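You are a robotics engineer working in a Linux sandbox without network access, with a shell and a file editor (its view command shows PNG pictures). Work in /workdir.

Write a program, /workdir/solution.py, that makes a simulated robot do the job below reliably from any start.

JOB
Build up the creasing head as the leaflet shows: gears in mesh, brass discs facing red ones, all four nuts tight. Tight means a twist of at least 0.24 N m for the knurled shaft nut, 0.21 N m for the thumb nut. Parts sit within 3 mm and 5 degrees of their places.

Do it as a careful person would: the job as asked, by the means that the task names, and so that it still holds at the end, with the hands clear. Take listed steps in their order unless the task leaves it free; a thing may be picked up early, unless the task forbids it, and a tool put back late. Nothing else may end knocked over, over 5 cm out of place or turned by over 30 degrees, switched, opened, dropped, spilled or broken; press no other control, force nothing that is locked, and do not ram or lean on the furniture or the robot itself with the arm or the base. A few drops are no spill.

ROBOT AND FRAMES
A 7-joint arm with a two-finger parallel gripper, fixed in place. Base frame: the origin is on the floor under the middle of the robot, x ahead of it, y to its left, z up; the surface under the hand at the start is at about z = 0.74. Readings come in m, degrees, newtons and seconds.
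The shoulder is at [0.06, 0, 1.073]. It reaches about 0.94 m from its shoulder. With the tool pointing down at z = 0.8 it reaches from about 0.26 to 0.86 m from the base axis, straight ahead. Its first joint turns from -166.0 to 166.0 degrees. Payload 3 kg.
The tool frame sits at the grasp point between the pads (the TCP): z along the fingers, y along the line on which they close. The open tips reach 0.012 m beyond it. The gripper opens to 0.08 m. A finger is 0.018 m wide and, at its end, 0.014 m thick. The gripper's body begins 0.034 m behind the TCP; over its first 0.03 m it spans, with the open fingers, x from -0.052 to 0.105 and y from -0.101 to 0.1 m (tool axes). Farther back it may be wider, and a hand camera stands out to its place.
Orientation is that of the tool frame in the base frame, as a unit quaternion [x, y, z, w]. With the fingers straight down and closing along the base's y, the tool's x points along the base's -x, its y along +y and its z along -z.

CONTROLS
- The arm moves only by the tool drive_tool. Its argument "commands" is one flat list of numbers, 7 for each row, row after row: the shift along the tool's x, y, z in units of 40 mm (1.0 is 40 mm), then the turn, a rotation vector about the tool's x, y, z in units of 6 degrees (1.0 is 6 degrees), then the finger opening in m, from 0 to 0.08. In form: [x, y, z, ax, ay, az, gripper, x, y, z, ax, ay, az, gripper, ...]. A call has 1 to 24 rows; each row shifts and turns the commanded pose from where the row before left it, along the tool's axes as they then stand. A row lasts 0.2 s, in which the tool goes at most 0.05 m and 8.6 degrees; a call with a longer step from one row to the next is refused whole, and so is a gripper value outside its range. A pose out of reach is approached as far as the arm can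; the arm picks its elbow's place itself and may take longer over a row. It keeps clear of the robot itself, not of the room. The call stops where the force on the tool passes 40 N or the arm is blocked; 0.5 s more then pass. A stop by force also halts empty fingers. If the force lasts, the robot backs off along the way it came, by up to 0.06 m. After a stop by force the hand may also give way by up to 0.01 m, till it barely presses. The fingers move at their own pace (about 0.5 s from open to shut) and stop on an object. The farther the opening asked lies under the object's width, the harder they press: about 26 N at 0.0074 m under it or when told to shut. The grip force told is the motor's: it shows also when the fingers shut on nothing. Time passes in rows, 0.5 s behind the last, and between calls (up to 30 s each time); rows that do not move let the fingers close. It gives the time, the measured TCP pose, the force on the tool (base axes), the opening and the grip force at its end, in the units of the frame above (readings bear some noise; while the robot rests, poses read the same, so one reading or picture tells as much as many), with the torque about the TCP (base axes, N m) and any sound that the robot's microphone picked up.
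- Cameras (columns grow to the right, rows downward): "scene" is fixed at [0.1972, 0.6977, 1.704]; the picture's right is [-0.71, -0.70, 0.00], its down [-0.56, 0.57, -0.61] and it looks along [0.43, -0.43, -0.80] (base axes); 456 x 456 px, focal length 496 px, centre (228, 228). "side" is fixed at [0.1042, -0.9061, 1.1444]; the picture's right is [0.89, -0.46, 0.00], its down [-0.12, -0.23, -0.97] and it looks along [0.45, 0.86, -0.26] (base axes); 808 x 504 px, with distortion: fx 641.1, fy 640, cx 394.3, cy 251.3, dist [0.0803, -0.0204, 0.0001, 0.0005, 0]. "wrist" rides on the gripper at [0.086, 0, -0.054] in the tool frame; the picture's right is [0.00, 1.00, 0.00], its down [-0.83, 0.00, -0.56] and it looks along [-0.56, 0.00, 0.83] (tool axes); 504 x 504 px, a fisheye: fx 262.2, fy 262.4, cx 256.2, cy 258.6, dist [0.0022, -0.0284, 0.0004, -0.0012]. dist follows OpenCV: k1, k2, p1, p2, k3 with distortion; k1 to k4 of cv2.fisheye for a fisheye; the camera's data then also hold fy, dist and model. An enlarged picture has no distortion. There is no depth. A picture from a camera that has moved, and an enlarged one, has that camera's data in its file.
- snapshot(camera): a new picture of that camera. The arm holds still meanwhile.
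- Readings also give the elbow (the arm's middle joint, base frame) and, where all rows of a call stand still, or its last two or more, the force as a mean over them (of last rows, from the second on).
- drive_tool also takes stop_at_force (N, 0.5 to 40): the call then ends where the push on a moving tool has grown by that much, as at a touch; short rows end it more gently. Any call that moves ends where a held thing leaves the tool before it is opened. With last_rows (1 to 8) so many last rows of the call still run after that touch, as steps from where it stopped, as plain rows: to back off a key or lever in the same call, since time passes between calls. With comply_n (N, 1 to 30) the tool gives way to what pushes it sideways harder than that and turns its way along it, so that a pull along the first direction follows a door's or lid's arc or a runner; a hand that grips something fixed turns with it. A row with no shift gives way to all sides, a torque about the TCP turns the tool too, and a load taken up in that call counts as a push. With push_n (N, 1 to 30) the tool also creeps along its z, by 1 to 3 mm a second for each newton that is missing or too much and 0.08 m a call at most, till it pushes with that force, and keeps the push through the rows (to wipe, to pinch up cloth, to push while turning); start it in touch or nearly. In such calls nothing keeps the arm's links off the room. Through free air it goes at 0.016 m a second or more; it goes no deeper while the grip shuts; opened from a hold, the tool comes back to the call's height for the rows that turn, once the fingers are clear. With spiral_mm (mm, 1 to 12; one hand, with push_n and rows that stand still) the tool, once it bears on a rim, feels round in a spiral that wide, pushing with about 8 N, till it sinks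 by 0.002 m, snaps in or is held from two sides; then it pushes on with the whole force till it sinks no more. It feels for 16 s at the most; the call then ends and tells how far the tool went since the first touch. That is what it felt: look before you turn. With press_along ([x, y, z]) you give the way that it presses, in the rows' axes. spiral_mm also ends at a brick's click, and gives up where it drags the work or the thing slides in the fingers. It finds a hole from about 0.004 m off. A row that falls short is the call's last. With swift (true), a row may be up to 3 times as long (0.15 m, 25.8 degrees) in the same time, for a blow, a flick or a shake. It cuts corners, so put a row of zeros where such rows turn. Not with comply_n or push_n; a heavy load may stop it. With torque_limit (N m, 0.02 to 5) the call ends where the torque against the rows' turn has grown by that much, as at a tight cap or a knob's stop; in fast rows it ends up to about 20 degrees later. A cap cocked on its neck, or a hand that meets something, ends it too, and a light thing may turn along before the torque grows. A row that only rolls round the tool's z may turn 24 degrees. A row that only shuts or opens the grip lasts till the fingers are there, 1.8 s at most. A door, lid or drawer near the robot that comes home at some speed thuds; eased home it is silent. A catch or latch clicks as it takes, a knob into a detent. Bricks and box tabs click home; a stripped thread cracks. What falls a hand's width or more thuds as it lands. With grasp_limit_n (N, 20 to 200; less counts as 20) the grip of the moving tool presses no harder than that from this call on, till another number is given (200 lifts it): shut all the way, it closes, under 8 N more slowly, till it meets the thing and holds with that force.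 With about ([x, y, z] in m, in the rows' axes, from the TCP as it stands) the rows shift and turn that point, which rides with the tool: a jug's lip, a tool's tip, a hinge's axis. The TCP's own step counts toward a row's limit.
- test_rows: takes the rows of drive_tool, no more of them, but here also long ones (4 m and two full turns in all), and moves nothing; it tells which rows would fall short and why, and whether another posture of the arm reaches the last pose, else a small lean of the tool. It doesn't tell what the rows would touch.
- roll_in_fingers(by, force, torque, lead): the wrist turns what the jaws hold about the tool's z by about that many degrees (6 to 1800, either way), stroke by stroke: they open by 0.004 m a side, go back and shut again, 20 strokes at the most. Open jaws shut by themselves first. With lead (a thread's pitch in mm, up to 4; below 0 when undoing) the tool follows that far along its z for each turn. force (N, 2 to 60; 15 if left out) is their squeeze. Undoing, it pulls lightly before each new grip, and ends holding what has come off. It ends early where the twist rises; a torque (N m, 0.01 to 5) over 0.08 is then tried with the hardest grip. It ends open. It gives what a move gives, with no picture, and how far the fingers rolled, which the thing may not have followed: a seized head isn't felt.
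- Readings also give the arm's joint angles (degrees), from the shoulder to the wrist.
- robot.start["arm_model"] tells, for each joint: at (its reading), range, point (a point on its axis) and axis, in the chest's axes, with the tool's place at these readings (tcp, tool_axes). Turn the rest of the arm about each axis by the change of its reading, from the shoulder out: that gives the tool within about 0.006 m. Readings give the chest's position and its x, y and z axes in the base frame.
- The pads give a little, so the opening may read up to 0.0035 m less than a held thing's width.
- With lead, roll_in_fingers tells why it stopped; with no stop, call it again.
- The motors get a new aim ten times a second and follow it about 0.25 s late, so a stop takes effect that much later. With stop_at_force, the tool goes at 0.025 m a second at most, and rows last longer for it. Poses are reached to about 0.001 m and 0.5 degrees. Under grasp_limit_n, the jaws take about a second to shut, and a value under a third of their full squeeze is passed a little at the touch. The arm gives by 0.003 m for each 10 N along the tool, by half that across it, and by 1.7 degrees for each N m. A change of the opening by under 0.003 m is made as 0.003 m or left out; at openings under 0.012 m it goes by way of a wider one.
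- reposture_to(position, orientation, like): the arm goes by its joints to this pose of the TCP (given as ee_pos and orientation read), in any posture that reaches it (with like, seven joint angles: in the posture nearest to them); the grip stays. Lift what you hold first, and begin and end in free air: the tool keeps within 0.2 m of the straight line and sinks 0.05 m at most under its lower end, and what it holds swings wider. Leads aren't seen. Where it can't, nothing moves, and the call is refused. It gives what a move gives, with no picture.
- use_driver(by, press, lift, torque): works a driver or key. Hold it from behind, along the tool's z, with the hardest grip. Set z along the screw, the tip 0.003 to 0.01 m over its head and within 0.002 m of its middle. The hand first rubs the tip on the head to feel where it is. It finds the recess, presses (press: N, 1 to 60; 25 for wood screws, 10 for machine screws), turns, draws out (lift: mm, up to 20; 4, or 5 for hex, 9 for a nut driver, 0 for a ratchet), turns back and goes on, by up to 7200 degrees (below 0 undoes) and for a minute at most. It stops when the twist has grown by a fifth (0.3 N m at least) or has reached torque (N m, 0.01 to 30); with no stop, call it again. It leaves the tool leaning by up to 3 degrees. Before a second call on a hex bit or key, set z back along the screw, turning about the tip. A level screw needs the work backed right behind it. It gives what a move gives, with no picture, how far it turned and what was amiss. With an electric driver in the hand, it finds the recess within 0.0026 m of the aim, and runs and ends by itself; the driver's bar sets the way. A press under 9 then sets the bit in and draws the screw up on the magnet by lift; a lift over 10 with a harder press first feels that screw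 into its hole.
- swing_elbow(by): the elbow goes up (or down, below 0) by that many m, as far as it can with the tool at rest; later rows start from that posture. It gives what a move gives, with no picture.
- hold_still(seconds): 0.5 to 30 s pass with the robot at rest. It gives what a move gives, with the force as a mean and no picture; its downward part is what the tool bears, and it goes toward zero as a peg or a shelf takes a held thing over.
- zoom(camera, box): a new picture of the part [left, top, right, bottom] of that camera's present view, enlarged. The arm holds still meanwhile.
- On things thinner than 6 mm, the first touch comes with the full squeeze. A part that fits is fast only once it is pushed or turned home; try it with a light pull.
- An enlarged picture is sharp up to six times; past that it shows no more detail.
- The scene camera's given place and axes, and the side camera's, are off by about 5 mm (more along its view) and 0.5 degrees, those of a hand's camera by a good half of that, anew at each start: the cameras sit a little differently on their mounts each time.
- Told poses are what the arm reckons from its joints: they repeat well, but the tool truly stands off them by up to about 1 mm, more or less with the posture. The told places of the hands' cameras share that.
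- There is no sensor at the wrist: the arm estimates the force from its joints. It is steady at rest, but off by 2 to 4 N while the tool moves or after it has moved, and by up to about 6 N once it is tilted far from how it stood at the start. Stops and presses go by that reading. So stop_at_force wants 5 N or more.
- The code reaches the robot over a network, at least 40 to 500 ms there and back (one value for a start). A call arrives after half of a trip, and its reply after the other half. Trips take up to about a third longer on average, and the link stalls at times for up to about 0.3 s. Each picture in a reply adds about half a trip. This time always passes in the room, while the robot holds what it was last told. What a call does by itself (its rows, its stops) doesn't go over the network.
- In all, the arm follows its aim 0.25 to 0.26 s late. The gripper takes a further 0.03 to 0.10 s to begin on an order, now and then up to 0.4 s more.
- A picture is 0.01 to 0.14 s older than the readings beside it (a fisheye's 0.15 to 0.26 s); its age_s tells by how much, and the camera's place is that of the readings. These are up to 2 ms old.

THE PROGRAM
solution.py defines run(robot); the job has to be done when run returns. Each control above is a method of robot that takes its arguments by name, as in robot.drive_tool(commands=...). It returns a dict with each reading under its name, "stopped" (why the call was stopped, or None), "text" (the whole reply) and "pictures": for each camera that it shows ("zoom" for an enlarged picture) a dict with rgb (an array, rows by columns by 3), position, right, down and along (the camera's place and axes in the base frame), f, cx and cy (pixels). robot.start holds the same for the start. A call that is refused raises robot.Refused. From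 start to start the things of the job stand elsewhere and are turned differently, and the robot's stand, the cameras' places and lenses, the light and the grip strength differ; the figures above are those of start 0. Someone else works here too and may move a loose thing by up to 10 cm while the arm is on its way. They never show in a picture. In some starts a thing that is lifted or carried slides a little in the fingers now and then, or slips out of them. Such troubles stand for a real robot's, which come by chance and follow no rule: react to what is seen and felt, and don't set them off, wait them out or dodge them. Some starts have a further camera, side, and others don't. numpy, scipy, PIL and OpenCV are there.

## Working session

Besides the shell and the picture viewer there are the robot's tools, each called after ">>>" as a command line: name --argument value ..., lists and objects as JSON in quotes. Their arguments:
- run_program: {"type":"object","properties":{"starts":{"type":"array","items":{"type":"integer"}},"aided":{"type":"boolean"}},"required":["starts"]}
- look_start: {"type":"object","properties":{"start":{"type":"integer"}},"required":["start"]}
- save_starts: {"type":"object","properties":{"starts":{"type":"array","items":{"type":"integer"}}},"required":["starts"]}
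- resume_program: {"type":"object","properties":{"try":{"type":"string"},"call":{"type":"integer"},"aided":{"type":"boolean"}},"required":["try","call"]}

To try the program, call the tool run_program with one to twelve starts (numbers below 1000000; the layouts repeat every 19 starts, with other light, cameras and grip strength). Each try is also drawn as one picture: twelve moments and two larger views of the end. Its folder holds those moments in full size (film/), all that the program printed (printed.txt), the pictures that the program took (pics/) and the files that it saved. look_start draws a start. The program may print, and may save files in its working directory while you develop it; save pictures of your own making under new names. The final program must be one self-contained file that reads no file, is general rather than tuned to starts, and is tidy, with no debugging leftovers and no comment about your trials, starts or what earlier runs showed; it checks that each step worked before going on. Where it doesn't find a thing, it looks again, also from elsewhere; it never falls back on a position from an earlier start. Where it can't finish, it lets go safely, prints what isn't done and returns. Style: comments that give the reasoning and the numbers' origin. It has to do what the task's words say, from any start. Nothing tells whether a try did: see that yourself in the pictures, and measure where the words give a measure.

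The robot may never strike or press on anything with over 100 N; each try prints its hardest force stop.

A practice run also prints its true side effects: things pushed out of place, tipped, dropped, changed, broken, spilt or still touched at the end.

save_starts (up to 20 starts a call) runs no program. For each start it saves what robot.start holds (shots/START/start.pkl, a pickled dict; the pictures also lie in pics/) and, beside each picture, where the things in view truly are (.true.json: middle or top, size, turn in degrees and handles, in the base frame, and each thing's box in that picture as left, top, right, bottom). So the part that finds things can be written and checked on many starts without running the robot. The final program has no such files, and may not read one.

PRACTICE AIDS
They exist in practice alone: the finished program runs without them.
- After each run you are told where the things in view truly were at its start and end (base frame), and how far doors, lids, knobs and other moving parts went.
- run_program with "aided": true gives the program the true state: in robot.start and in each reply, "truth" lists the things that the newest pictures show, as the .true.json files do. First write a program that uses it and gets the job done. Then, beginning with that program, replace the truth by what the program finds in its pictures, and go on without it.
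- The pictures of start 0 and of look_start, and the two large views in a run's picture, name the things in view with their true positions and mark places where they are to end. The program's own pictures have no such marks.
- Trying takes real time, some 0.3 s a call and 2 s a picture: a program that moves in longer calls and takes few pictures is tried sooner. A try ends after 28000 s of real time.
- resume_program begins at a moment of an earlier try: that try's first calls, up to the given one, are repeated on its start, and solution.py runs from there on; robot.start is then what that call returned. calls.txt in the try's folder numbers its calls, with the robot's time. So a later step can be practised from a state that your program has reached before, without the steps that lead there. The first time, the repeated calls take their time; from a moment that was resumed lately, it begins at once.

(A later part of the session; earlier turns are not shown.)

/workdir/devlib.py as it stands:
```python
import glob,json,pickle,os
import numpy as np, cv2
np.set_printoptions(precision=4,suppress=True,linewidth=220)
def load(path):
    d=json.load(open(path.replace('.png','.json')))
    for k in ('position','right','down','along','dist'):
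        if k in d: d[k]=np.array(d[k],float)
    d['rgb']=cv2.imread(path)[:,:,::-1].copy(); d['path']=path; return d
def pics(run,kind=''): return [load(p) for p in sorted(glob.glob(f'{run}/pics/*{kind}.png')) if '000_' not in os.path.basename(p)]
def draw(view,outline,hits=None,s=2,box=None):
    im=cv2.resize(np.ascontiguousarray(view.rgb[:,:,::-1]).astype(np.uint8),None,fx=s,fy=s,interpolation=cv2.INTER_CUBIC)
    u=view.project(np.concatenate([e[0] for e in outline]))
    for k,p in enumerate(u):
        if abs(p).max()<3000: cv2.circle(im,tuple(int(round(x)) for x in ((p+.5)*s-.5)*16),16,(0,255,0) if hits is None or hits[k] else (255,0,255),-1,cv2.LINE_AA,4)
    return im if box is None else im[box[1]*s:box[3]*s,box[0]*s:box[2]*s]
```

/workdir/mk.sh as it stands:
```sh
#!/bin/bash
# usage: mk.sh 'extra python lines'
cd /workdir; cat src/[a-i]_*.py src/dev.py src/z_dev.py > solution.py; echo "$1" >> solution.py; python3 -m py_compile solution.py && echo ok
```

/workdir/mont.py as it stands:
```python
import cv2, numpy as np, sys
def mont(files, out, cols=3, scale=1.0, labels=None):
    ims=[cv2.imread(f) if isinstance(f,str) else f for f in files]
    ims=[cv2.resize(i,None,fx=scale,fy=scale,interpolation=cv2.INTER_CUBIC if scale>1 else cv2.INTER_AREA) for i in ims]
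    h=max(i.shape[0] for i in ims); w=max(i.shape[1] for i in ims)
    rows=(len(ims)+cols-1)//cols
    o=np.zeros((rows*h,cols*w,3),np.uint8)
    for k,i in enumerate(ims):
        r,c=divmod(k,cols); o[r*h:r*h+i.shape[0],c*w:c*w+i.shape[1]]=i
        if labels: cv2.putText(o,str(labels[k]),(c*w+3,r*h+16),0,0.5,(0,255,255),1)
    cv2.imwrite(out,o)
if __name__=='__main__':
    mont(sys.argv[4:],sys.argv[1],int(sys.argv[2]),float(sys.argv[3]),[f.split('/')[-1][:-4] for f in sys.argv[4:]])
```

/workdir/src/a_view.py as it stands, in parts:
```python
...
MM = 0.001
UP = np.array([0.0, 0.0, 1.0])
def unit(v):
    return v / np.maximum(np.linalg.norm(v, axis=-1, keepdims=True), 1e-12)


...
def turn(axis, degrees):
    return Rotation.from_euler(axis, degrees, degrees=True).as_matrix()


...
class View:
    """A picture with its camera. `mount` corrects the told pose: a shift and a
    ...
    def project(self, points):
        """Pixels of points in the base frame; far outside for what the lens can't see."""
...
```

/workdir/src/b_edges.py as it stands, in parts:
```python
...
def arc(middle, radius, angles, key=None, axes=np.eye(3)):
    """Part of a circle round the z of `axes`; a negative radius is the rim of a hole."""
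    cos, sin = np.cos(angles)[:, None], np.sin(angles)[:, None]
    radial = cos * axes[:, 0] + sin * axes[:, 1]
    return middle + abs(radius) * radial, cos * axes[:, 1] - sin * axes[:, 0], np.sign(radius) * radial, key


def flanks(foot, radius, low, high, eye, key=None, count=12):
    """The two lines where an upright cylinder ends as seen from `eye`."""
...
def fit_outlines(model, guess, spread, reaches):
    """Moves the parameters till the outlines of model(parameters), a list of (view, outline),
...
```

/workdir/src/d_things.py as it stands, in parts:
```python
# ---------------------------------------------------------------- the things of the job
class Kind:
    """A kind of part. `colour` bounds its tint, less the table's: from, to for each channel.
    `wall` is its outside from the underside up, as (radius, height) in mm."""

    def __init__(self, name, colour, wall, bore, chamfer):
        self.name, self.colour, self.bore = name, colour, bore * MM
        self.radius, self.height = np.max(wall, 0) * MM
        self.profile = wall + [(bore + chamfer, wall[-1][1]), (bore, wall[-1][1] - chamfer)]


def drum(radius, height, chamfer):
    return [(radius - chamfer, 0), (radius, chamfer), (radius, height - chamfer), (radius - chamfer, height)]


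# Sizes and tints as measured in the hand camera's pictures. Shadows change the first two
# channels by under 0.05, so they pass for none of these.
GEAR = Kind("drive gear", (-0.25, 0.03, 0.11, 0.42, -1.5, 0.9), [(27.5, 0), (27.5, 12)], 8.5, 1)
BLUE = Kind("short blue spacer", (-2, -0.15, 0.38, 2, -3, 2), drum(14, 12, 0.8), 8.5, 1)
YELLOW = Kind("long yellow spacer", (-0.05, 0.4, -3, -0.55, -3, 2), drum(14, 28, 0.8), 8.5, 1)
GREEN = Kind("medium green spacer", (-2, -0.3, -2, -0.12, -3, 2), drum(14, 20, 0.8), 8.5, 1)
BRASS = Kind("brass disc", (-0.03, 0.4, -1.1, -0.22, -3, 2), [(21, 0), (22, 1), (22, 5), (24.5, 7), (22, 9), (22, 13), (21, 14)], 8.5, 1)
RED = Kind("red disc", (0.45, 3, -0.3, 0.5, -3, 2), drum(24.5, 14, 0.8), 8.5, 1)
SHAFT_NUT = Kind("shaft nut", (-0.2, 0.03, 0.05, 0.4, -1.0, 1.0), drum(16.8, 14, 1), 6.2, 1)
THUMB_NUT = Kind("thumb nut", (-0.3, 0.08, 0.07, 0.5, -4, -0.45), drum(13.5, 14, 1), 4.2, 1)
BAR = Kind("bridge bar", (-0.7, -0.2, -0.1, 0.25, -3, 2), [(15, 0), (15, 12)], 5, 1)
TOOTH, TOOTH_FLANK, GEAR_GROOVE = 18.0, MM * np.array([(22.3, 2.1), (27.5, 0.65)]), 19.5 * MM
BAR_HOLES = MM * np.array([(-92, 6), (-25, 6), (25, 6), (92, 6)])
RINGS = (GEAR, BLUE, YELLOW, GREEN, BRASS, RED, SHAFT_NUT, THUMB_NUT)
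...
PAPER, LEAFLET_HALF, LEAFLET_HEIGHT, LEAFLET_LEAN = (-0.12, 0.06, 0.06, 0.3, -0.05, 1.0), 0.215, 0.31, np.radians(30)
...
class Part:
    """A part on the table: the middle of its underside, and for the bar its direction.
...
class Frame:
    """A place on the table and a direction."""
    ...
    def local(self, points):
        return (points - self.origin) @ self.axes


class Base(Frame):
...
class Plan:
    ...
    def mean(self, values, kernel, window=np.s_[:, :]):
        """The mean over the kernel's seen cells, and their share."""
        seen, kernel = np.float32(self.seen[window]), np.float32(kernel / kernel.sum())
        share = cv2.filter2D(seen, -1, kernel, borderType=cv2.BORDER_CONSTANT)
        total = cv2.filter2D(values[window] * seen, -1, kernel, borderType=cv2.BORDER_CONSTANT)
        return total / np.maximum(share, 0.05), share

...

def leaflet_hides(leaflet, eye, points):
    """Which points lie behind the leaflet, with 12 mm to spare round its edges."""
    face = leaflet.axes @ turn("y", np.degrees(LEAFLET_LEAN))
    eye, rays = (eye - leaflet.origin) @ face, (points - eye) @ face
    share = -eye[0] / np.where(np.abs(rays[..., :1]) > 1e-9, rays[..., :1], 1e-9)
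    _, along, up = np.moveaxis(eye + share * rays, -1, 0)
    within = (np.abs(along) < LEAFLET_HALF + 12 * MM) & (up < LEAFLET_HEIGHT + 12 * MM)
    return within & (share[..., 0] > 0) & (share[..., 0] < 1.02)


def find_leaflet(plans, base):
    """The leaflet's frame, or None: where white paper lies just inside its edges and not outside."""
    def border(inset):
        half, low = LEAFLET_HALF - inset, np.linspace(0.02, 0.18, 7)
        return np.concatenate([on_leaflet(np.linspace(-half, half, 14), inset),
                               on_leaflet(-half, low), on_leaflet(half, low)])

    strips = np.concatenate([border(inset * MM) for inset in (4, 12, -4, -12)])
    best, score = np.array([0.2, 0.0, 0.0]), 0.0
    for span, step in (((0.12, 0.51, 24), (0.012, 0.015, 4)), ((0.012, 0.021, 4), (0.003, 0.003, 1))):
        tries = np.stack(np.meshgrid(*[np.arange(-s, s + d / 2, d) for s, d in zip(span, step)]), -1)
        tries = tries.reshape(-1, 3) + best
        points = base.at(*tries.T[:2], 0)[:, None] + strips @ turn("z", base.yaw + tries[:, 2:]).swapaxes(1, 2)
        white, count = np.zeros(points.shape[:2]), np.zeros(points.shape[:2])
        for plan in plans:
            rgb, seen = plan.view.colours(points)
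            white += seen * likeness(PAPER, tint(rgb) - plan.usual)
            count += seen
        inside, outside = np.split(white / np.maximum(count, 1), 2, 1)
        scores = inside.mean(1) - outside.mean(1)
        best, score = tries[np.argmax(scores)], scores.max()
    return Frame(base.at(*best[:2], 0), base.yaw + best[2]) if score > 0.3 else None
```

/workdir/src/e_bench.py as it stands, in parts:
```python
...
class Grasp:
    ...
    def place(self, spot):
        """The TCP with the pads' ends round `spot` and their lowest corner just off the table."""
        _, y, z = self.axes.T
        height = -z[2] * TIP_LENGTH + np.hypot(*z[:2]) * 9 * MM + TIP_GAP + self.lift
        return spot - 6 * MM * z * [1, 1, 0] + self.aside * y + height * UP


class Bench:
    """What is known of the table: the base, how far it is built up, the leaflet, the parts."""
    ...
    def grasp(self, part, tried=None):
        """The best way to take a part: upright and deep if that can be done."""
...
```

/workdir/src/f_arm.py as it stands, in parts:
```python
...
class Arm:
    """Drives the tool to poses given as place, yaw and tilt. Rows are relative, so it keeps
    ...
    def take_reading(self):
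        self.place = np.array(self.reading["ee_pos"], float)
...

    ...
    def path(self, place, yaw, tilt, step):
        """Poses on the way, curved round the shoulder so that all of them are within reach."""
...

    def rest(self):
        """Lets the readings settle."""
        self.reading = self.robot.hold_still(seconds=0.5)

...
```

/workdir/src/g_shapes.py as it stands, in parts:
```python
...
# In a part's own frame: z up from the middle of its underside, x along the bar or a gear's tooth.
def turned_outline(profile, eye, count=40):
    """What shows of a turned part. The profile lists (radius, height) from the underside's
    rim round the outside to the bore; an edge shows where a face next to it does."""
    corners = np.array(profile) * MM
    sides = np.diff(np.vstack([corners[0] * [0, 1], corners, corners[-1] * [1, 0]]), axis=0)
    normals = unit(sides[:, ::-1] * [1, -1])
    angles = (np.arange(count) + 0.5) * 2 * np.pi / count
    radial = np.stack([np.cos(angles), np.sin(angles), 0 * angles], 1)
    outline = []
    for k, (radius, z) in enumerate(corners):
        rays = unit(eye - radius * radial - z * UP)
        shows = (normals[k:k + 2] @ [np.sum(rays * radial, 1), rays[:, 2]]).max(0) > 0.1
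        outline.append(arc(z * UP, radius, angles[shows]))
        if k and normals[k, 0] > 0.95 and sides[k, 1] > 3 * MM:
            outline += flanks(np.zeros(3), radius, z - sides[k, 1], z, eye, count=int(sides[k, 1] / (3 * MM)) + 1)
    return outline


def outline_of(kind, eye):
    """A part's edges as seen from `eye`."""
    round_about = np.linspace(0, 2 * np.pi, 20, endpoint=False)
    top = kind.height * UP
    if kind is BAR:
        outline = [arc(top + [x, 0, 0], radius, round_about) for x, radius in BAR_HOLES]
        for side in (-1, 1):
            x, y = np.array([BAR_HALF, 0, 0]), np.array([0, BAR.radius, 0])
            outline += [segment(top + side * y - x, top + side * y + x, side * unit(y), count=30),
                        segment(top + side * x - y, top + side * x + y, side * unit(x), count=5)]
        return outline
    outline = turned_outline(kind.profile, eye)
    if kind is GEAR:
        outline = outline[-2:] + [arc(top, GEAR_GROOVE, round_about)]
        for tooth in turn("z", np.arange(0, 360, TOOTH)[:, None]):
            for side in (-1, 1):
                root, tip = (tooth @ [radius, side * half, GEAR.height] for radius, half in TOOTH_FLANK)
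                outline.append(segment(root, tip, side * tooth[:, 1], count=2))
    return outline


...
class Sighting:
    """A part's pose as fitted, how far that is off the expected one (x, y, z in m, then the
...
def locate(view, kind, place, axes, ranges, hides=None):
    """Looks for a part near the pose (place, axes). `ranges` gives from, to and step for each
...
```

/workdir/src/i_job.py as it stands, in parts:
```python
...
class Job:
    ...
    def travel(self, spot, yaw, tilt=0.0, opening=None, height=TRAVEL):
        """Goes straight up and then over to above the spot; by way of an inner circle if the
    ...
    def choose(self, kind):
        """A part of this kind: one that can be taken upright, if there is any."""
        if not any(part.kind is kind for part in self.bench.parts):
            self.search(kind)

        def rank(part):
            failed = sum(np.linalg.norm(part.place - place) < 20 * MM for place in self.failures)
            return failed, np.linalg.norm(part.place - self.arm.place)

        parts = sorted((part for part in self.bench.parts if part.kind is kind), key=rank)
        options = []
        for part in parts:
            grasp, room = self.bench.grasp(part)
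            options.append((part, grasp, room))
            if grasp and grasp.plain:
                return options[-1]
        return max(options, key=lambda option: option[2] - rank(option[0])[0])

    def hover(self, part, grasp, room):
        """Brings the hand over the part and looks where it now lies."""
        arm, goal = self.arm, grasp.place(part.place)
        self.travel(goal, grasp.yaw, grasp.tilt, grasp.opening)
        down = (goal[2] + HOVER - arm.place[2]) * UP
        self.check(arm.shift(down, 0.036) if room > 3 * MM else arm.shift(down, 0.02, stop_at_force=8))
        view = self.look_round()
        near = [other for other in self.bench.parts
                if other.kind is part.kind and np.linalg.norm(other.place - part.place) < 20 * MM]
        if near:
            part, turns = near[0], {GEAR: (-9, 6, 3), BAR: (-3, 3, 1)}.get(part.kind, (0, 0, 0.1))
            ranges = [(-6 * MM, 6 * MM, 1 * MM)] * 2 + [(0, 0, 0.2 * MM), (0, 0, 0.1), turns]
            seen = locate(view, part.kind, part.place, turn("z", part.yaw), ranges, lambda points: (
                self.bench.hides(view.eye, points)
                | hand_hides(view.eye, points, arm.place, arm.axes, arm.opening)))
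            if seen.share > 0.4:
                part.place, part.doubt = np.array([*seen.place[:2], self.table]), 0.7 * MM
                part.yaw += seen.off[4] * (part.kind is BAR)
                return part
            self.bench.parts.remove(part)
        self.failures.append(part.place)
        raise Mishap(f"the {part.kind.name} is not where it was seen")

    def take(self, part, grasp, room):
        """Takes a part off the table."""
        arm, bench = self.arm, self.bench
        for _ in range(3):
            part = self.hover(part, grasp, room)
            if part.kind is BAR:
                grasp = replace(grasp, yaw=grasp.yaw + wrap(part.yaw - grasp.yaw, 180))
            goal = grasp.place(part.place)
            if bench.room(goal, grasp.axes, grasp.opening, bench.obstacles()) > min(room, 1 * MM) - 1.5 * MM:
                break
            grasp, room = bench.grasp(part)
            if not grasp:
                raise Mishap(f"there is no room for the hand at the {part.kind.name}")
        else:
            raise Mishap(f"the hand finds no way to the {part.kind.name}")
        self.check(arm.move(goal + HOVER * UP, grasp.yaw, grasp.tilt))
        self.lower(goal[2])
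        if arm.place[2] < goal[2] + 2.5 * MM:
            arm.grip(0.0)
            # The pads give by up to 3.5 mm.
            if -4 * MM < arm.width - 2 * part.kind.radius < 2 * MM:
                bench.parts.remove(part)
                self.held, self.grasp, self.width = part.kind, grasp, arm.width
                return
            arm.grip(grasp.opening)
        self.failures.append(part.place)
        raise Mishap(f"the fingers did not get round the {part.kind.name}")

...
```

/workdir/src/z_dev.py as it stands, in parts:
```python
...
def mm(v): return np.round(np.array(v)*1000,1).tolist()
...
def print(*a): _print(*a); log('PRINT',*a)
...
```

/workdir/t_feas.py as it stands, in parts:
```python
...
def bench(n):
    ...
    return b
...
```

View /workdir/runs/018_start0/film.png

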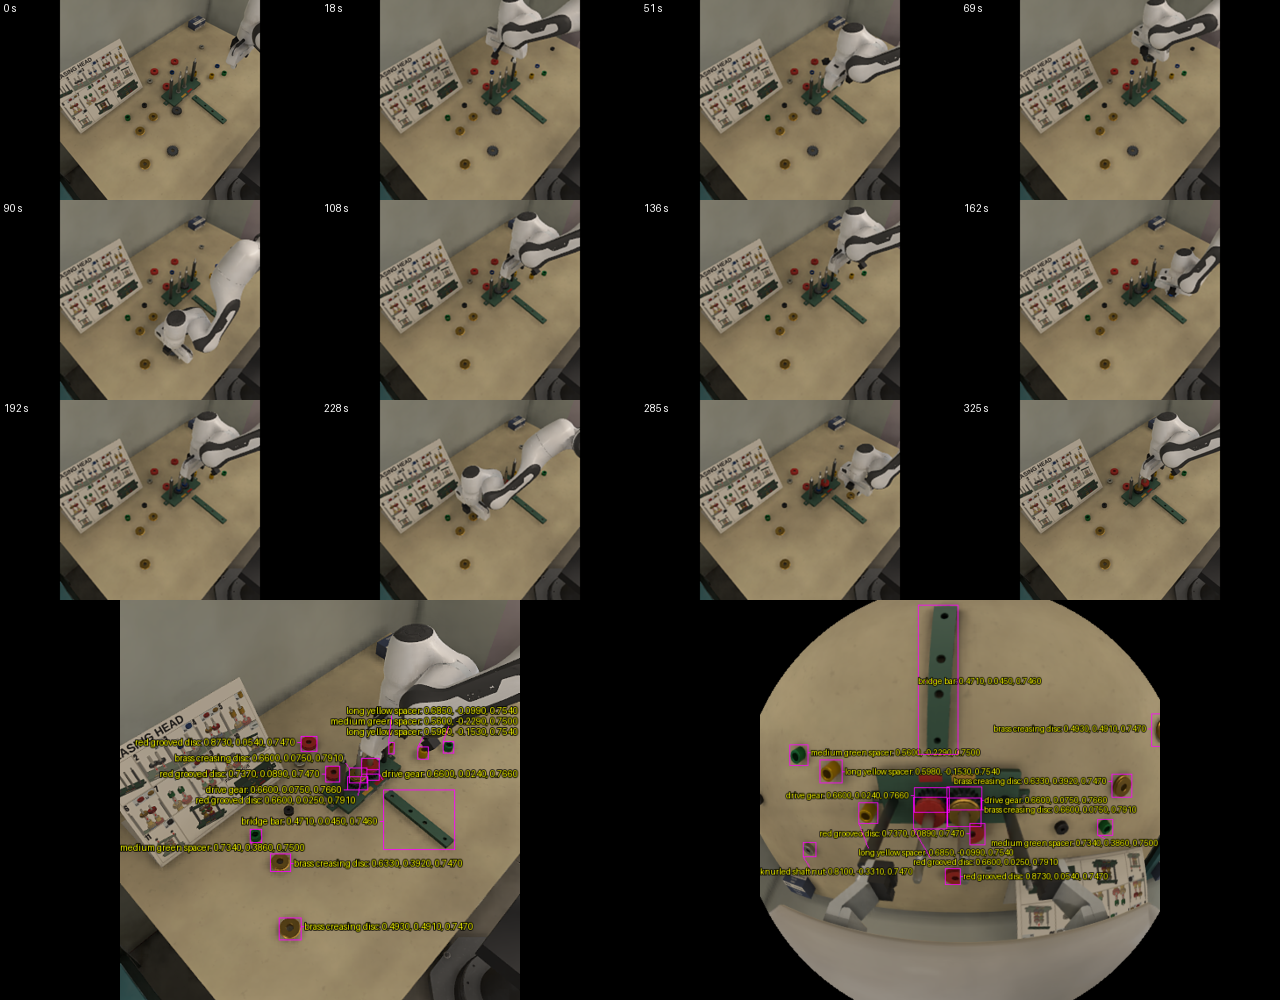

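```bash
cd /workdir; cat > lib.py <<'EOF'
from devlib import *; from mont import mont
import sys
for f in sorted(glob.glob('/workdir/src/[a-i]_*.py')): exec(open(f).read())
cal=pickle.load(open('/workdir/cal.pkl','rb'))
KINDS={k.name:k for k in RINGS+(BAR,)}
MP=np.array([0.0862,0,-0.0541]); MA=Rotation.from_matrix([[0,1,0],[-0.8268,0,-0.5626],[-0.5626,0,0.8268]]).as_matrix()
def tool(v):
    axes=v.told_axes.T@MA; return v.told_eye-axes@MP,axes
def show(v,kind,s,sc=1):
    o=[(s.place+e[0]@s.axes.T,) for e in outline_of(kind,(v.eye-s.place)@s.axes)]
    return draw(v,o,None,sc)
def getfit(path):
    d=pickle.load(open(path,'rb')); v=View(d['picture']); v.eye=d['eye']; v.axes=d['axes']; d['view']=v; d['K']=KINDS[d['kind']]
    off=d['off']; d['s']=Sighting(d['place']+d['paxes']@off[:3],d['paxes']@Rotation.from_euler('YZ',off[3:],degrees=True).as_matrix(),off,d['share']); d['path']=path
    return d
def crop(d,s=None,size=400,overlay=True,gain=1.0):
    v=d['view']; s=s or d['s']; k=d['K']; P=np.concatenate([s.place+e[0]@s.axes.T for e in outline_of(k,(v.eye-s.place)@s.axes)])
    u=v.project(P); u=u[u[:,0]>-1e3]; c=(u.min(0)+u.max(0))/2; h=np.ptp(u,axis=0).max()*0.62; f=size/2/h
    M=np.array([[f,0,size/2-f*c[0]],[0,f,size/2-f*c[1]]]); im=cv2.warpAffine(np.clip(v.rgb[:,:,::-1]*gain,0,255).astype(np.uint8),M,(size,size),flags=cv2.INTER_CUBIC)
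    if overlay:
        for p in u: cv2.circle(im,tuple(int(x) for x in (M@[*p,1])*16),16,(0,255,0),-1,cv2.LINE_AA,4)
    cv2.putText(im,f"{os.path.basename(d['path'])[:-4]} {s.share:.2f}",(3,14),0,0.45,(0,255,255),1)
    return im
def state(path):
    d=pickle.load(open(path,'rb')); b=Bench(Base(*d['base']),np.array([.06,0,1.073])); b.leaflet=d['leaflet'] and Frame(*d['leaflet']); b.parts=[Part(KINDS[n],p,q,y) for n,p,q,y in d['parts']]
    b.stack=d['stack']; b.bridged=d['bridged']; b.bare=d['bare']; return b
EOF
cat > fits.py <<'EOF'
from lib import *
run=sys.argv[1]; ims=[]
for n in sys.argv[2:]:
    d=getfit(glob.glob(f'runs/{run}/fits/{int(n):04d}_*')[0]); ims+=[crop(d,overlay=False,gain=1.3),crop(d,gain=1.3)]
mont(ims,'v/a.png',4)
EOF
python3 fits.py 018_start0 128 179 112 119 31 122; python3 -c "
from lib import *
b=state('runs/018_start0/state0.pkl')
print([(p.place.round(3).tolist(),round(p.doubt*1000,1)) for p in b.parts if p.kind is SHAFT_NUT], b.leaflet.origin, b.leaflet.yaw)"; grep -n "passed its limit" runs/0[01]*_start0/trace.txt | cut -c1-330
```

```text
[([0.838, 0.128, 0.74], np.float64(2.2)), ([0.814, -0.332, 0.74], np.float64(5.6)), ([1.001, 0.201, 0.74], np.float64(10.6))] [0.8373 0.4006 0.7385] -0.008968709222010741
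runs/008_start0/trace.txt:16:16 [37] drive_tool {'commands': 4} 28.5 [0.5852, 0.1705, 0.8043] [-0.371, 0.928, 0.002, 0.007] [-2.1, -1.7, 1.1] [0.29, -0.43, -0.08] 0.0798 0.0 [14.3, 27.0, 3.3, 126.7, -2.8, 25.7, -23.8] stopped in row 4: the force on the tool passed its limit at 79 N (the readings are from after the stop); the com
runs/008_start0/trace.txt:17:17 [38] drive_tool {'commands': 2, 'stop_at_force': 10} 29.7 [0.5862, 0.1698, 0.8027] [-0.371, 0.928, -0.001, 0.013] [-0.6, -1.1, 0.9] [0.19, -0.35, 0.09] 0.0798 0.2 [14.7, 27.2, 2.9, 126.9, -3.3, 24.5, -23.3] stopped in row 1: the force on the tool passed its limit at 40 N (the readings are from aft
runs/009_start0/trace.txt:23:23 [52] drive_tool {'commands': 1, 'stop_at_force': 6} 108.7 [0.4766, -0.3052, 0.7545] [0.154, 0.986, 0.012, -0.069] [0.5, -3.2, 1.3] [0.48, -0.16, -0.01] 0.0 0.3 [-33.5, 32.1, -2.2, 126.1, -2.1, 29.6, -15.9] stopped in row 1: the force on the tool passed its limit at 40 N (the readings are from afte
runs/010_start0/trace.txt:25:25 [138] roll_in_fingers {'by': 1800, 'force': 15, 'torque': 0.3, 'lead': 1.75} 209.6 [0.6608, 0.0752, 0.8813] [0.159, 0.987, 0.0, 0.003] [0.3, -3.0, -0.8] [0.34, -0.11, -0.07] 0.0515 0.0 [17.3, 24.7, -10.4, 115.3, 6.5, 40.3, 21.2] the force on the tool passed its limit at 40 N (the readings are from
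runs/010_start0/trace.txt:27:27 [172] roll_in_fingers {'by': 1800, 'force': 15, 'torque': 0.3, 'lead': 1.75} 244.3 [0.6484, 0.0752, 0.9095] [0.017, 1.0, 0.0, -0.005] [-5.8, -0.9, 2.9] [0.28, -0.25, -0.29] 0.0798 0.1 [16.7, 20.3, -9.7, 117.0, 5.0, 43.8, 5.8] the force on the tool passed its limit at 54 N (the readings are from af
runs/018_start0/trace.txt:85:85 [214] drive_tool {'commands': 9, 'stop_at_force': 7} 164.7 [0.5162, -0.035, 0.7536] [0.831, -0.555, -0.029, -0.02] [-0.3, -2.7, 0.0] [0.45, -0.16, -0.01] 0.0266 26.1 [-28.9, 28.2, 19.1, 140.8, -21.2, 15.6, -103.9] stopped in row 9: the force on the tool passed its limit at 40 N (the readings are f
```

View /workdir/v/a.png

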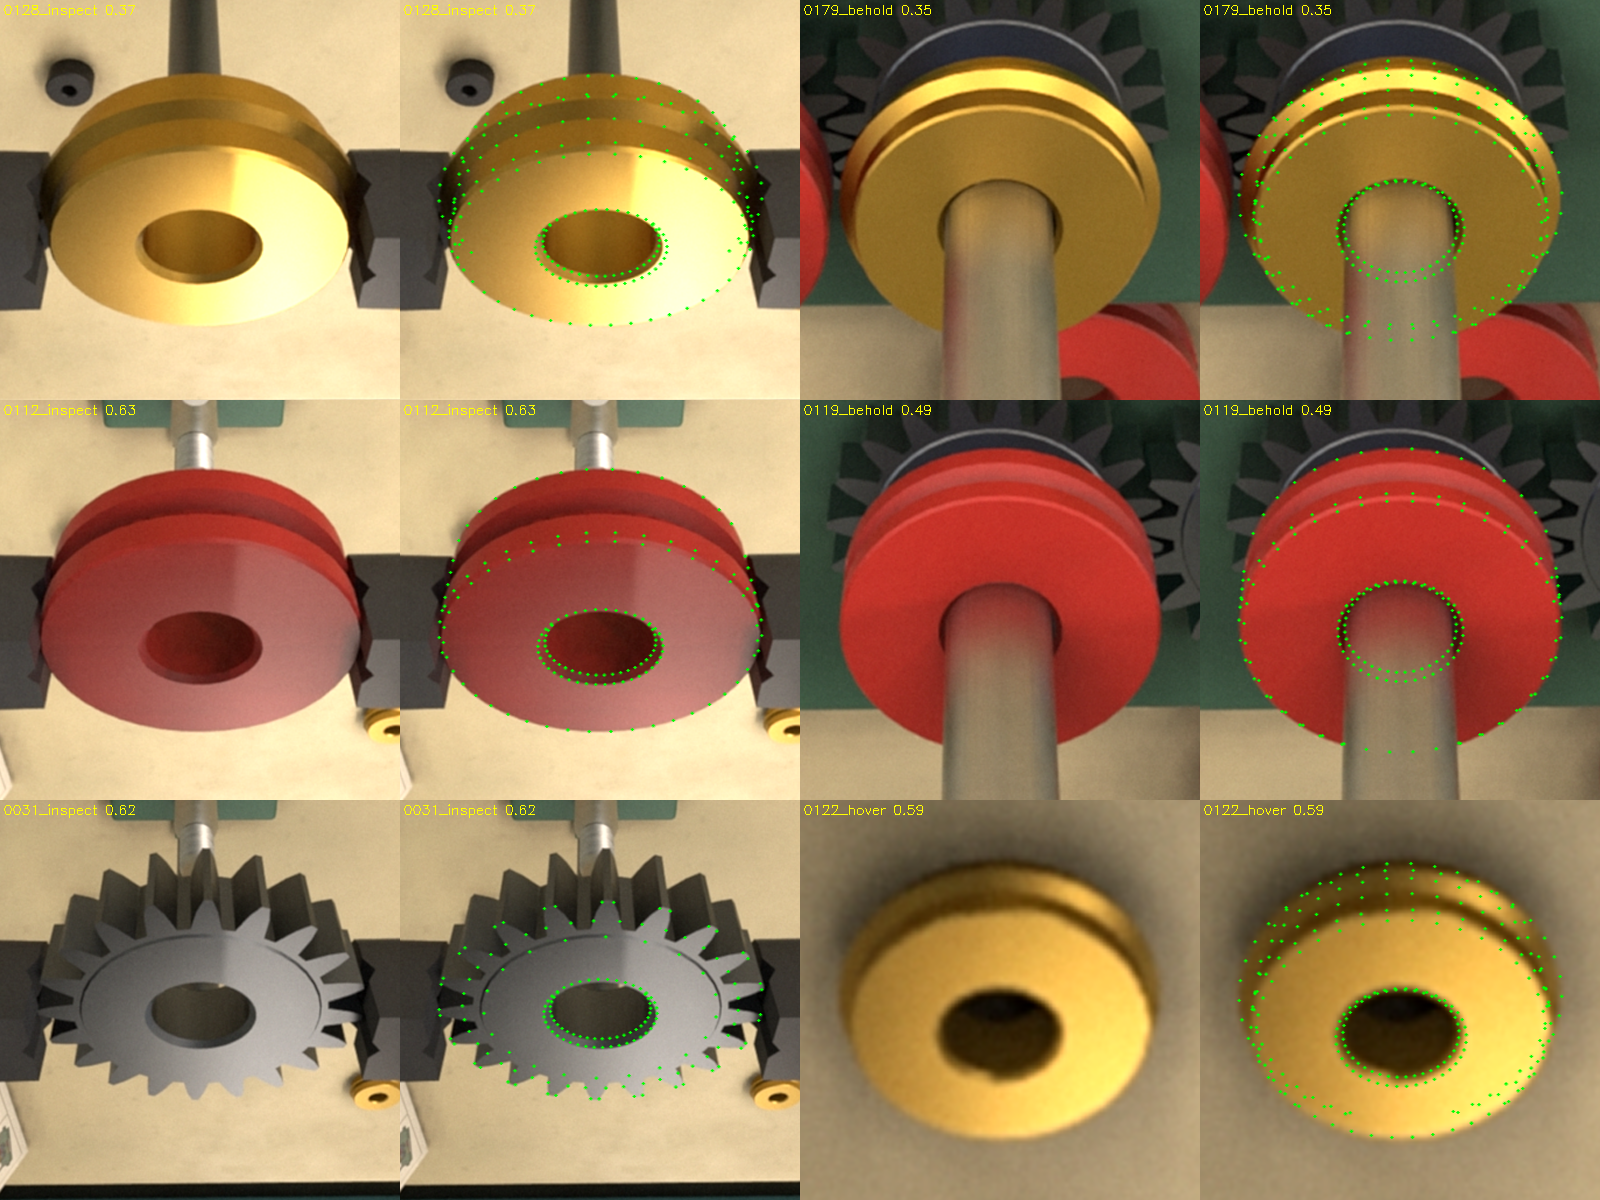

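```bash
cd /workdir; python3 - <<'EOF'
p='/workdir/src/g_shapes.py'; s=open(p).read()
old=s[s.index("def turned_outline"):s.index("def outline_of")]
new='''def turned_outline(profile, eye, count=40):
    """What shows of a turned part. The profile lists (radius, height) from the underside's
    rim round the outside to the bore; an edge shows where a face next to it does, unless a
    higher rim covers it."""
    corners = np.array(profile) * MM
    sides = np.diff(np.vstack([corners[0] * [0, 1], corners, corners[-1] * [1, 0]]), axis=0)
    normals = unit(sides[:, ::-1] * [1, -1])
    angles = (np.arange(count) + 0.5) * 2 * np.pi / count
    radial = np.stack([np.cos(angles), np.sin(angles), 0 * angles], 1)
    outline = []
    for k, (radius, z) in enumerate(corners):
        rays = unit(eye - radius * radial - z * UP)
        shows = (normals[k:k + 2] @ [np.sum(rays * radial, 1), rays[:, 2]]).max(0) > 0.1
        for rim, level in corners[k + 1:-2]:
            shows &= np.hypot(*(radius * radial + rays * (level - z) / rays[:, 2:]).T[:2]) > rim + 0.1 * MM
        outline.append(arc(z * UP, radius, angles[shows]))
        if k and normals[k, 0] > 0.95 and sides[k, 1] > 5.5 * MM:
            outline += flanks(np.zeros(3), radius, z - sides[k, 1], z, eye, count=int(sides[k, 1] / (3 * MM)) + 1)
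    return outline


'''
s=s.replace(old,new); open(p,'w').write(s)
EOF
cat > t_prof.py <<'EOF'
from lib import *
def prof(kind,q):
    if kind is BRASS:
        r,c,R,w,f,b,bc=q; return [(r-c,0),(r,c),(r,7-w),(R,7-f),(R,7+f),(r,7+w),(r,14-c),(r-c,14),(b+bc,14),(b,14-bc)]
    if kind is RED:
        r,c,R,w,b,bc=q; return [(r-c,0),(r,c),(r,7-w),(R,7),(r,7+w),(r,14-c),(r-c,14),(b+bc,14),(b,14-bc)]
    r,c,h,b,bc=q; return drum(r,h,c)+[(b+bc,h),(b,h-bc)]
Q={BRASS:[21.5,0.5,24,2.5,0.2,8.3,0.8],RED:[24.5,0.6,21.5,3,8.3,0.8]}
name=sys.argv[1]; K=[k for k in KINDS.values() if name in k.name][0]
F=[d for d in (getfit(p) for r in sys.argv[2:] for p in sorted(glob.glob(f'runs/{r}/fits/*_inspect.pkl')+glob.glob(f'runs/{r}/fits/*_behold.pkl'))) if d['K'] is K][:8]
q0=Q.get(K) or [K.radius*1000,0.8,K.height*1000,K.bore*1000,0.9]; n=len(q0)
masks={}
def model(q,fixed=True):
    out=[]
    for i,d in enumerate(F):
        o=q[n+4*i:n+4*i+4]; P=d['s'].place+d['s'].axes@o[:3]; A=d['s'].axes@turn('y',o[3])
        eye=(d['view'].eye-d['s'].place)@d['s'].axes
        ref=turned_outline(prof(K,qref),eye); pr=np.array(prof(K,q[:n]))*MM; pref=np.array(prof(K,qref))*MM; ol=[]; k=0
        for e in ref:
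            if len(e[0]) and abs(e[1][0,2])>0.9: continue
            pts=e[0].copy(); pts[:,:2]*=pr[k,0]/pref[k,0]; pts[:,2]=pr[k,1]; k+=1
            ol.append((P+pts@A.T,e[1]@A.T,e[2]@A.T,None))
        out.append((d['view'],ol))
    return out
q=np.array(q0+[0]*4*len(F),float)
for reaches in ([5,4,3],[3,2,2,1.5]):
    qref=q[:n].copy(); q,h=fit_outlines(model,q,[.5]*n+[.0005,.0003,.0002,.5]*len(F),reaches)
print(K.name,q[:n].round(2),[round(x.mean(),2) for x in h],(q[n:].reshape(-1,4)*[1e3,1e3,1e3,1]).round(1).tolist())
K.profile=prof(K,q[:n]); ims=[]
for i,d in enumerate(F[-4:]):
    s=locate(d['view'],K,d['place'],d['paxes'],d['ranges']); ims.append(crop(d,s,gain=1.3)); print(mm(s.off[:3]) if 0 else (s.off*[1e3,1e3,1e3,1,1]).round(1),round(s.share,2))
mont(ims,f'v/p_{name}.png',4)
EOF
python3 t_prof.py brass 018_start0; python3 t_prof.py red 018_start0;  python3 t_prof.py blue 018_start0; python3 -c "
from mont import mont; mont(['v/p_brass.png','v/p_red.png'],'v/a.png',1)"
cat > t_sw.py <<'EOF'
from lib import *
st=pickle.load(open('shots/0/start.pkl','rb'))
class R: start=st
a=Arm(R); out=[]
for n,name,kw,rec,last in pickle.load(open(f'runs/{sys.argv[1]}/trace.pkl','rb')):
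    if 'ee_pos' in rec:
        a.reading=rec; a.take_reading(); out.append(f"{n}:{name[0]} z{a.place[2]:.2f} y{a.yaw:.0f} s{a.swivel:.0f}")
print(' | '.join(out[int(sys.argv[2]):int(sys.argv[3])]))
EOF
python3 t_sw.py 018_start0 45 120
```

```text
brass disc [21.76  0.27 24.24  1.8   0.6   8.3   0.99] [np.float64(0.84), np.float64(0.85), np.float64(0.87), np.float64(0.59)] [[0.5, -0.3, -0.5, 0.2], [-0.4, -0.2, 0.0, 0.5], [0.5, -0.2, -0.2, -0.9], [-0.0, 0.4, 0.1, -0.1]]
[-0.6 -0.3  0.5  0.6 -0. ] 0.77
[-0.6 -0.4  0.3  0.3 -0. ] 0.78
[ 0.3 -0.4 -0.2  0.1  0. ] 0.78
[-0.2  0.4 -0.1 -0.  -0. ] 0.55
red disc [24.38  0.52 21.5   2.49  8.36  1.  ] [np.float64(0.9), np.float64(0.67)] [[-0.3, -0.0, 0.3, 0.6], [-0.1, -0.1, -0.0, 0.1]]
[-0.2 -0.3  0.3  0.  -0. ] 0.9
[-0.  -0.1 -0.4  0.   0. ] 0.67
short blue spacer [14.02  0.64 12.05  8.34  1.  ] [np.float64(0.9), np.float64(0.64), np.float64(0.89), np.float64(0.64)] [[0.1, -0.0, 0.0, 0.3], [0.0, -0.1, 0.0, -0.1], [0.0, -0.0, 0.1, 0.1], [-0.0, 0.0, -0.0, 0.1]]
[ 0.4 -0.3  0.4  0.1  0. ] 0.89
[ 0.5 -0.2 -0.3  0.  -0. ] 0.64
[ 1.1 -0.3 -0.1  0.1  0. ] 0.88
[-0.3 -0.  -0.2 -0.   0. ] 0.64
62:d z0.98 y90 s5 | 64:d z0.98 y90 s5 | 65:d z0.93 y90 s6 | 66:d z0.89 y90 s7 | 67:d z0.89 y90 s7 | 68:d z0.98 y90 s5 | 69:d z0.98 y0 s0 | 71:d z0.98 y68 s11 | 72:d z0.80 y67 s12 | 74:d z0.98 y67 s12 | 75:d z0.98 y113 s18 | 76:d z0.80 y113 s19 | 78:d z0.80 y113 s19 | 79:d z0.75 y113 s19 | 80:d z0.75 y113 s19 | 81:d z0.98 y113 s19 | 82:d z0.98 y113 s-5 | 83:d z0.80 y113 s9 | 84:d z0.77 y113 s9 | 85:d z0.75 y113 s9 | 86:d z0.75 y113 s9 | 87:d z0.98 y113 s-5 | 88:d z0.98 y90 s-7 | 89:d z0.80 y90 s10 | 91:d z0.80 y90 s10 | 92:d z0.75 y90 s10 | 93:d z0.75 y90 s10 | 94:d z0.98 y90 s-7 | 95:d z0.98 y90 s14 | 97:d z0.98 y90 s14 | 98:d z0.93 y90 s17 | 99:d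 z0.89 y90 s18 | 100:d z0.89 y90 s18 | 101:d z0.98 y90 s14 | 102:d z0.98 y-0 s1 | 104:d z0.98 y90 s30 | 105:d z0.80 y90 s28 | 107:d z0.80 y90 s31 | 108:d z0.75 y90 s31 | 109:d z0.75 y90 s31 | 110:d z0.98 y90 s29 | 111:d z0.98 y90 s17 | 113:d z0.98 y90 s17 | 114:d z0.93 y90 s19 | 115:d z0.89 y90 s20 | 116:d z0.89 y90 s20 | 117:d z0.98 y90 s17 | 118:d z0.98 y-0 s1 | 120:d z0.98 y90 s28 | 121:d z0.80 y90 s31 | 123:d z0.80 y90 s31 | 124:d z0.75 y90 s31 | 125:d z0.75 y90 s31 | 126:d z0.98 y90 s27 | 127:d z0.98 y90 s21 | 129:d z0.98 y90 s-15 | 130:d z0.80 y90 s17 | 131:d z0.77 y90 s18 | 132:d z0.75 y90 s18 | 133:d z0.75 y90 s18 | 134:d z0.98 y90 s-17 | 135:d z0.98 y90 s-17 | 137:d z0.98 y90 s-16 | 138:d z0.80 y90 s17 | 140:d z0.80 y90 s17 | 141:d z0.75 y90 s17 | 142:d z0.75 y90 s17 | 143:d z0.98 y90 s-16 | 144:d z0.98 y90 s22 | 146:d z0.98 y90 s-14 | 147:d z0.80 y90 s17 | 148:d z0.77 y90 s17 | 149:d z0.75 y90 s17 | 150:d z0.75 y90 s17 | 151:d z0.98 y90 s-15
```

View /workdir/v/a.png

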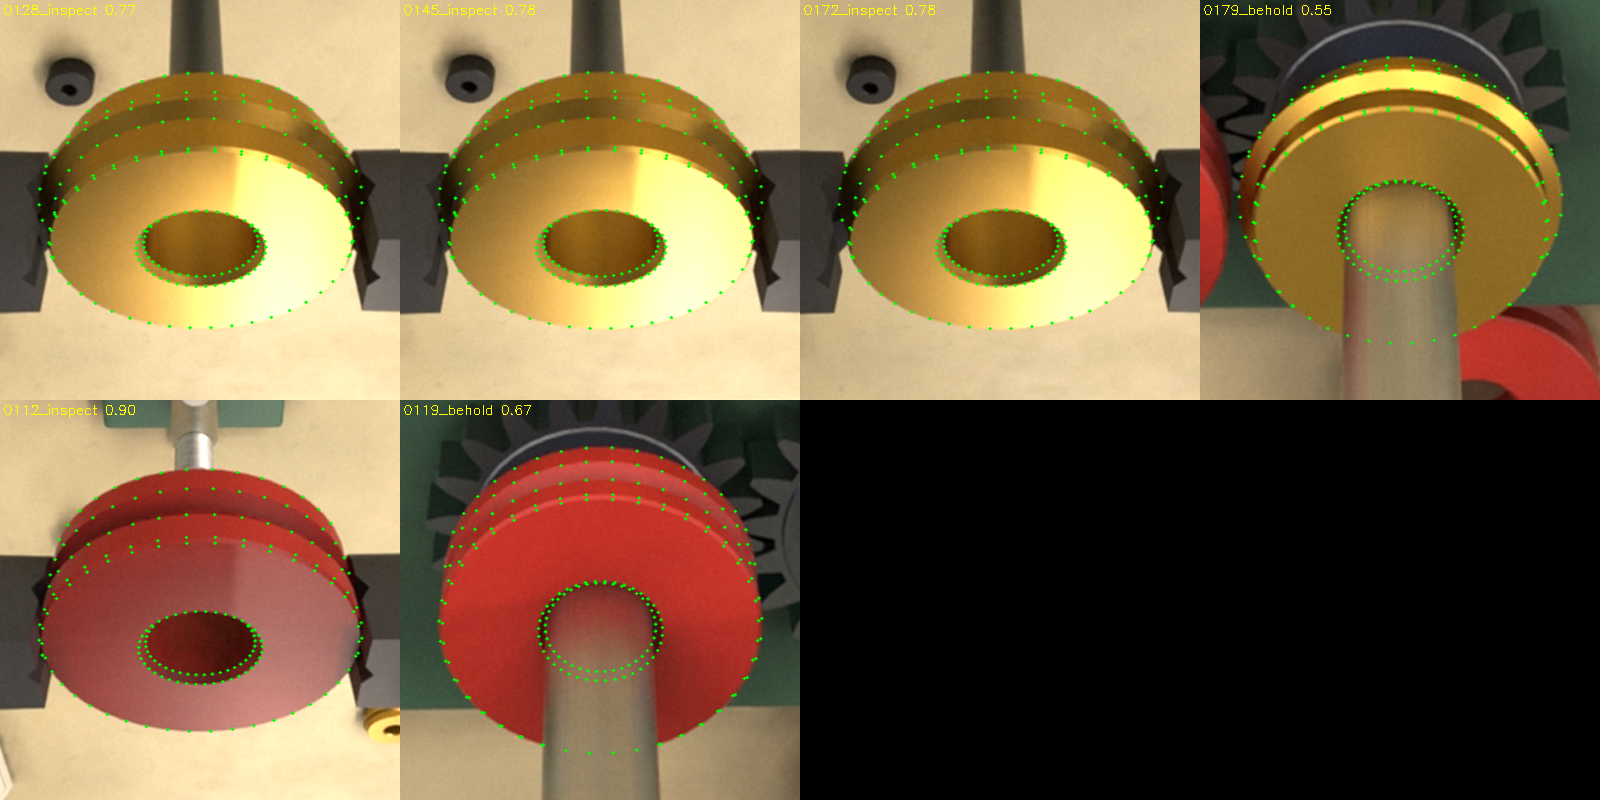

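```bash
cd /workdir; python3 - <<'EOF'
p='/workdir/src/d_things.py'; s=open(p).read()
old=s[s.index("class Kind:"):s.index("TOOTH, TOOTH_FLANK")]
new='''class Kind:
    """A kind of part. `colour` bounds its tint, less the table's: from, to for each channel.
    `wall` is its outside from the underside up, as (radius, height) in mm."""

    def __init__(self, name, colour, wall, bore):
        self.name, self.colour, self.bore = name, colour, bore * MM
        self.radius, self.height = np.max(wall, 0) * MM
        self.profile = wall + [(bore + 1, wall[-1][1]), (bore, wall[-1][1] - 1)]


def drum(radius, height, chamfer, *between):
    return [(radius - chamfer, 0), (radius, chamfer), *between, (radius, height - chamfer), (radius - chamfer, height)]


# Sizes and tints as measured in the hand camera's pictures. Shadows change the first two
# channels by under 0.05, so they pass for none of these.
GEAR = Kind("drive gear", (-0.25, 0.03, 0.11, 0.42, -1.5, 0.9), [(27.5, 0), (27.5, 12)], 8.3)
BLUE = Kind("short blue spacer", (-2, -0.15, 0.38, 2, -3, 2), drum(14, 12, 0.6), 8.3)
YELLOW = Kind("long yellow spacer", (-0.05, 0.4, -3, -0.55, -3, 2), drum(14, 28, 0.6), 8.3)
GREEN = Kind("medium green spacer", (-2, -0.3, -2, -0.12, -3, 2), drum(14, 20, 0.6), 8.3)
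BRASS = Kind("brass disc", (-0.03, 0.4, -1.1, -0.22, -3, 2), drum(21.8, 14, 0.4, (21.8, 5.2), (24.4, 7.2), (21.8, 8.9)), 8.3)
RED = Kind("red disc", (0.45, 3, -0.3, 0.5, -3, 2), drum(24.4, 14, 0.5, (24.4, 4.5), (21.5, 7), (24.4, 9.5)), 8.3)
SHAFT_NUT = Kind("shaft nut", (-0.2, 0.03, 0.05, 0.4, -1.0, 1.0), drum(16.8, 14, 1), 6.2)
THUMB_NUT = Kind("thumb nut", (-0.3, 0.08, 0.07, 0.5, -4, -0.45), drum(13.5, 14, 1), 4.2)
BAR = Kind("bridge bar", (-0.7, -0.2, -0.1, 0.25, -3, 2), [(15, 0), (15, 12)], 5)
'''
s=s.replace(old,new)
old=s[s.index("def leaflet_hides"):s.index("def find_leaflet")]
new='''def leaflet_hides(leaflet, eye, points):
    """Which points lie under the leaflet and its stand, or behind it, with 12 mm to spare."""
    x, y, _ = np.moveaxis(leaflet.local(points), -1, 0)
    face = leaflet.axes @ turn("y", np.degrees(LEAFLET_LEAN))
    eye, rays = (eye - leaflet.origin) @ face, (points - eye) @ face
    share = -eye[0] / np.where(np.abs(rays[..., :1]) > 1e-9, rays[..., :1], 1e-9)
    _, along, up = np.moveaxis(eye + share * rays, -1, 0)
    half = LEAFLET_HALF + 12 * MM
    behind = (np.abs(along) < half) & (up < LEAFLET_HEIGHT + 12 * MM) & (np.abs(share[..., 0] - 0.5) < 0.5)
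    return behind | (x > 0) & (np.abs(y) < half)


'''
s=s.replace(old,new); open(p,'w').write(s)

p='/workdir/src/f_arm.py'; s=open(p).read()
s=s.replace('''    def rest(self):''','''    def lift_elbow(self):
        self.reading = self.robot.swing_elbow(by=0.15)
        self.take_reading()

    def rest(self):''')
open(p,'w').write(s)
p='/workdir/src/i_job.py'; s=open(p).read()
s=s.replace('''        self.travel(goal, grasp.yaw, grasp.tilt, grasp.opening)
        down =''','''        self.travel(goal, grasp.yaw, grasp.tilt, grasp.opening)
        if abs(arm.swivel) > 4:
            arm.lift_elbow()
        down =''')
s=s.replace('''        parts = sorted((part''','''        self.bench.swivel = 0.0
        parts = sorted((part''')
s=s.replace('''            goal = grasp.place(part.place)
            if bench.room''','''            goal, bench.swivel = grasp.place(part.place), arm.swivel
            if bench.room''')
open(p,'w').write(s)
EOF
./mk.sh 'RESUME="/workdir/runs/018_start0/state6.pkl"; LAST=15'
```

```text
ok
```

>>> resume_program --try "018_start0" --call 179

```text
start 0: the program ran to its end; ended at 1069 s after 507 calls; force stops 1, the hardest at 40 N; side effects: none; picture: runs/019_start0/film.png
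truly, at the start (base frame, m): drive gear middle [0.447, 0.356, 0.746], turned 47.0 degrees; short blue spacer middle [0.628, -0.256, 0.746], turned -30.0 degrees; brass creasing disc middle [0.493, 0.491, 0.747], turned -161.0 degrees; long yellow spacer middle [0.598, -0.153, 0.754], turned -48.0 degrees; brass creasing disc middle [0.633, 0.392, 0.747], turned -79.0 degrees; medium green spacer middle [0.56, -0.229, 0.75], turned -115.0 degrees; brass creasing disc middle [0.645, 0.288, 0.747], turned 107.0 degrees; drive gear middle [0.584, 0.173, 0.746], turned 38.0 degrees; short blue spacer middle [0.793, -0.018, 0.746], turned -140.0 degrees; red grooved disc middle [0.737, 0.089, 0.747], turned -109.0 degrees; long yellow spacer middle [0.685, -0.099, 0.754], turned 12.0 degrees; red grooved disc middle [0.873, 0.054, 0.747], turned -152.0 degrees; medium green spacer middle [0.734, 0.386, 0.75], turned -113.0 degrees; red grooved disc middle [0.843, -0.097, 0.747], turned 29.0 degrees; bridge bar middle [0.471, 0.045, 0.746], turned -4.0 degrees; knurled shaft nut middle [0.81, -0.331, 0.747], turned 18.0 degrees
truly, at the end (base frame, m): drive gear middle [0.66, 0.075, 0.766], turned 51.0 degrees; short blue spacer middle [0.66, 0.025, 0.778], turned -29.0 degrees; brass creasing disc middle [0.66, 0.075, 0.867], turned -162.0 degrees; long yellow spacer middle [0.66, 0.025, 0.812], turned -53.0 degrees; brass creasing disc middle [0.66, 0.075, 0.833], turned -70.0 degrees; medium green spacer middle [0.66, 0.025, 0.85], turned -127.0 degrees; brass creasing disc middle [0.66, 0.075, 0.791], turned 124.0 degrees; drive gear middle [0.66, 0.025, 0.766], turned 11.0 degrees; short blue spacer middle [0.66, 0.075, 0.778], turned -134.0 degrees; red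 grooved disc middle [0.66, 0.025, 0.867], turned -120.0 degrees; long yellow spacer middle [0.66, 0.075, 0.812], turned 24.0 degrees; red grooved disc middle [0.66, 0.025, 0.833], turned -137.0 degrees; medium green spacer middle [0.66, 0.075, 0.85], turned -110.0 degrees; red grooved disc middle [0.66, 0.025, 0.791], turned 11.0 degrees; bridge bar middle [0.471, 0.045, 0.746], turned -4.0 degrees; knurled shaft nut middle [0.81, -0.331, 0.747], turned 18.0 degrees
Trying again: the shaft nut did not go over the tip.
Traceback (most recent call last):
  File "solution.py", line 1584, in run
    job.attempt(*call)
    ~~~~~~~~~~~^^^^^^^
  File "solution.py", line 1484, in attempt
    return action(*arguments)
  File "solution.py", line 1470, in put_nut
    raise Stuck(f"the {thread.nut.name} does not get tight")
<run_path>.Stuck: the shaft nut does not get tight
```

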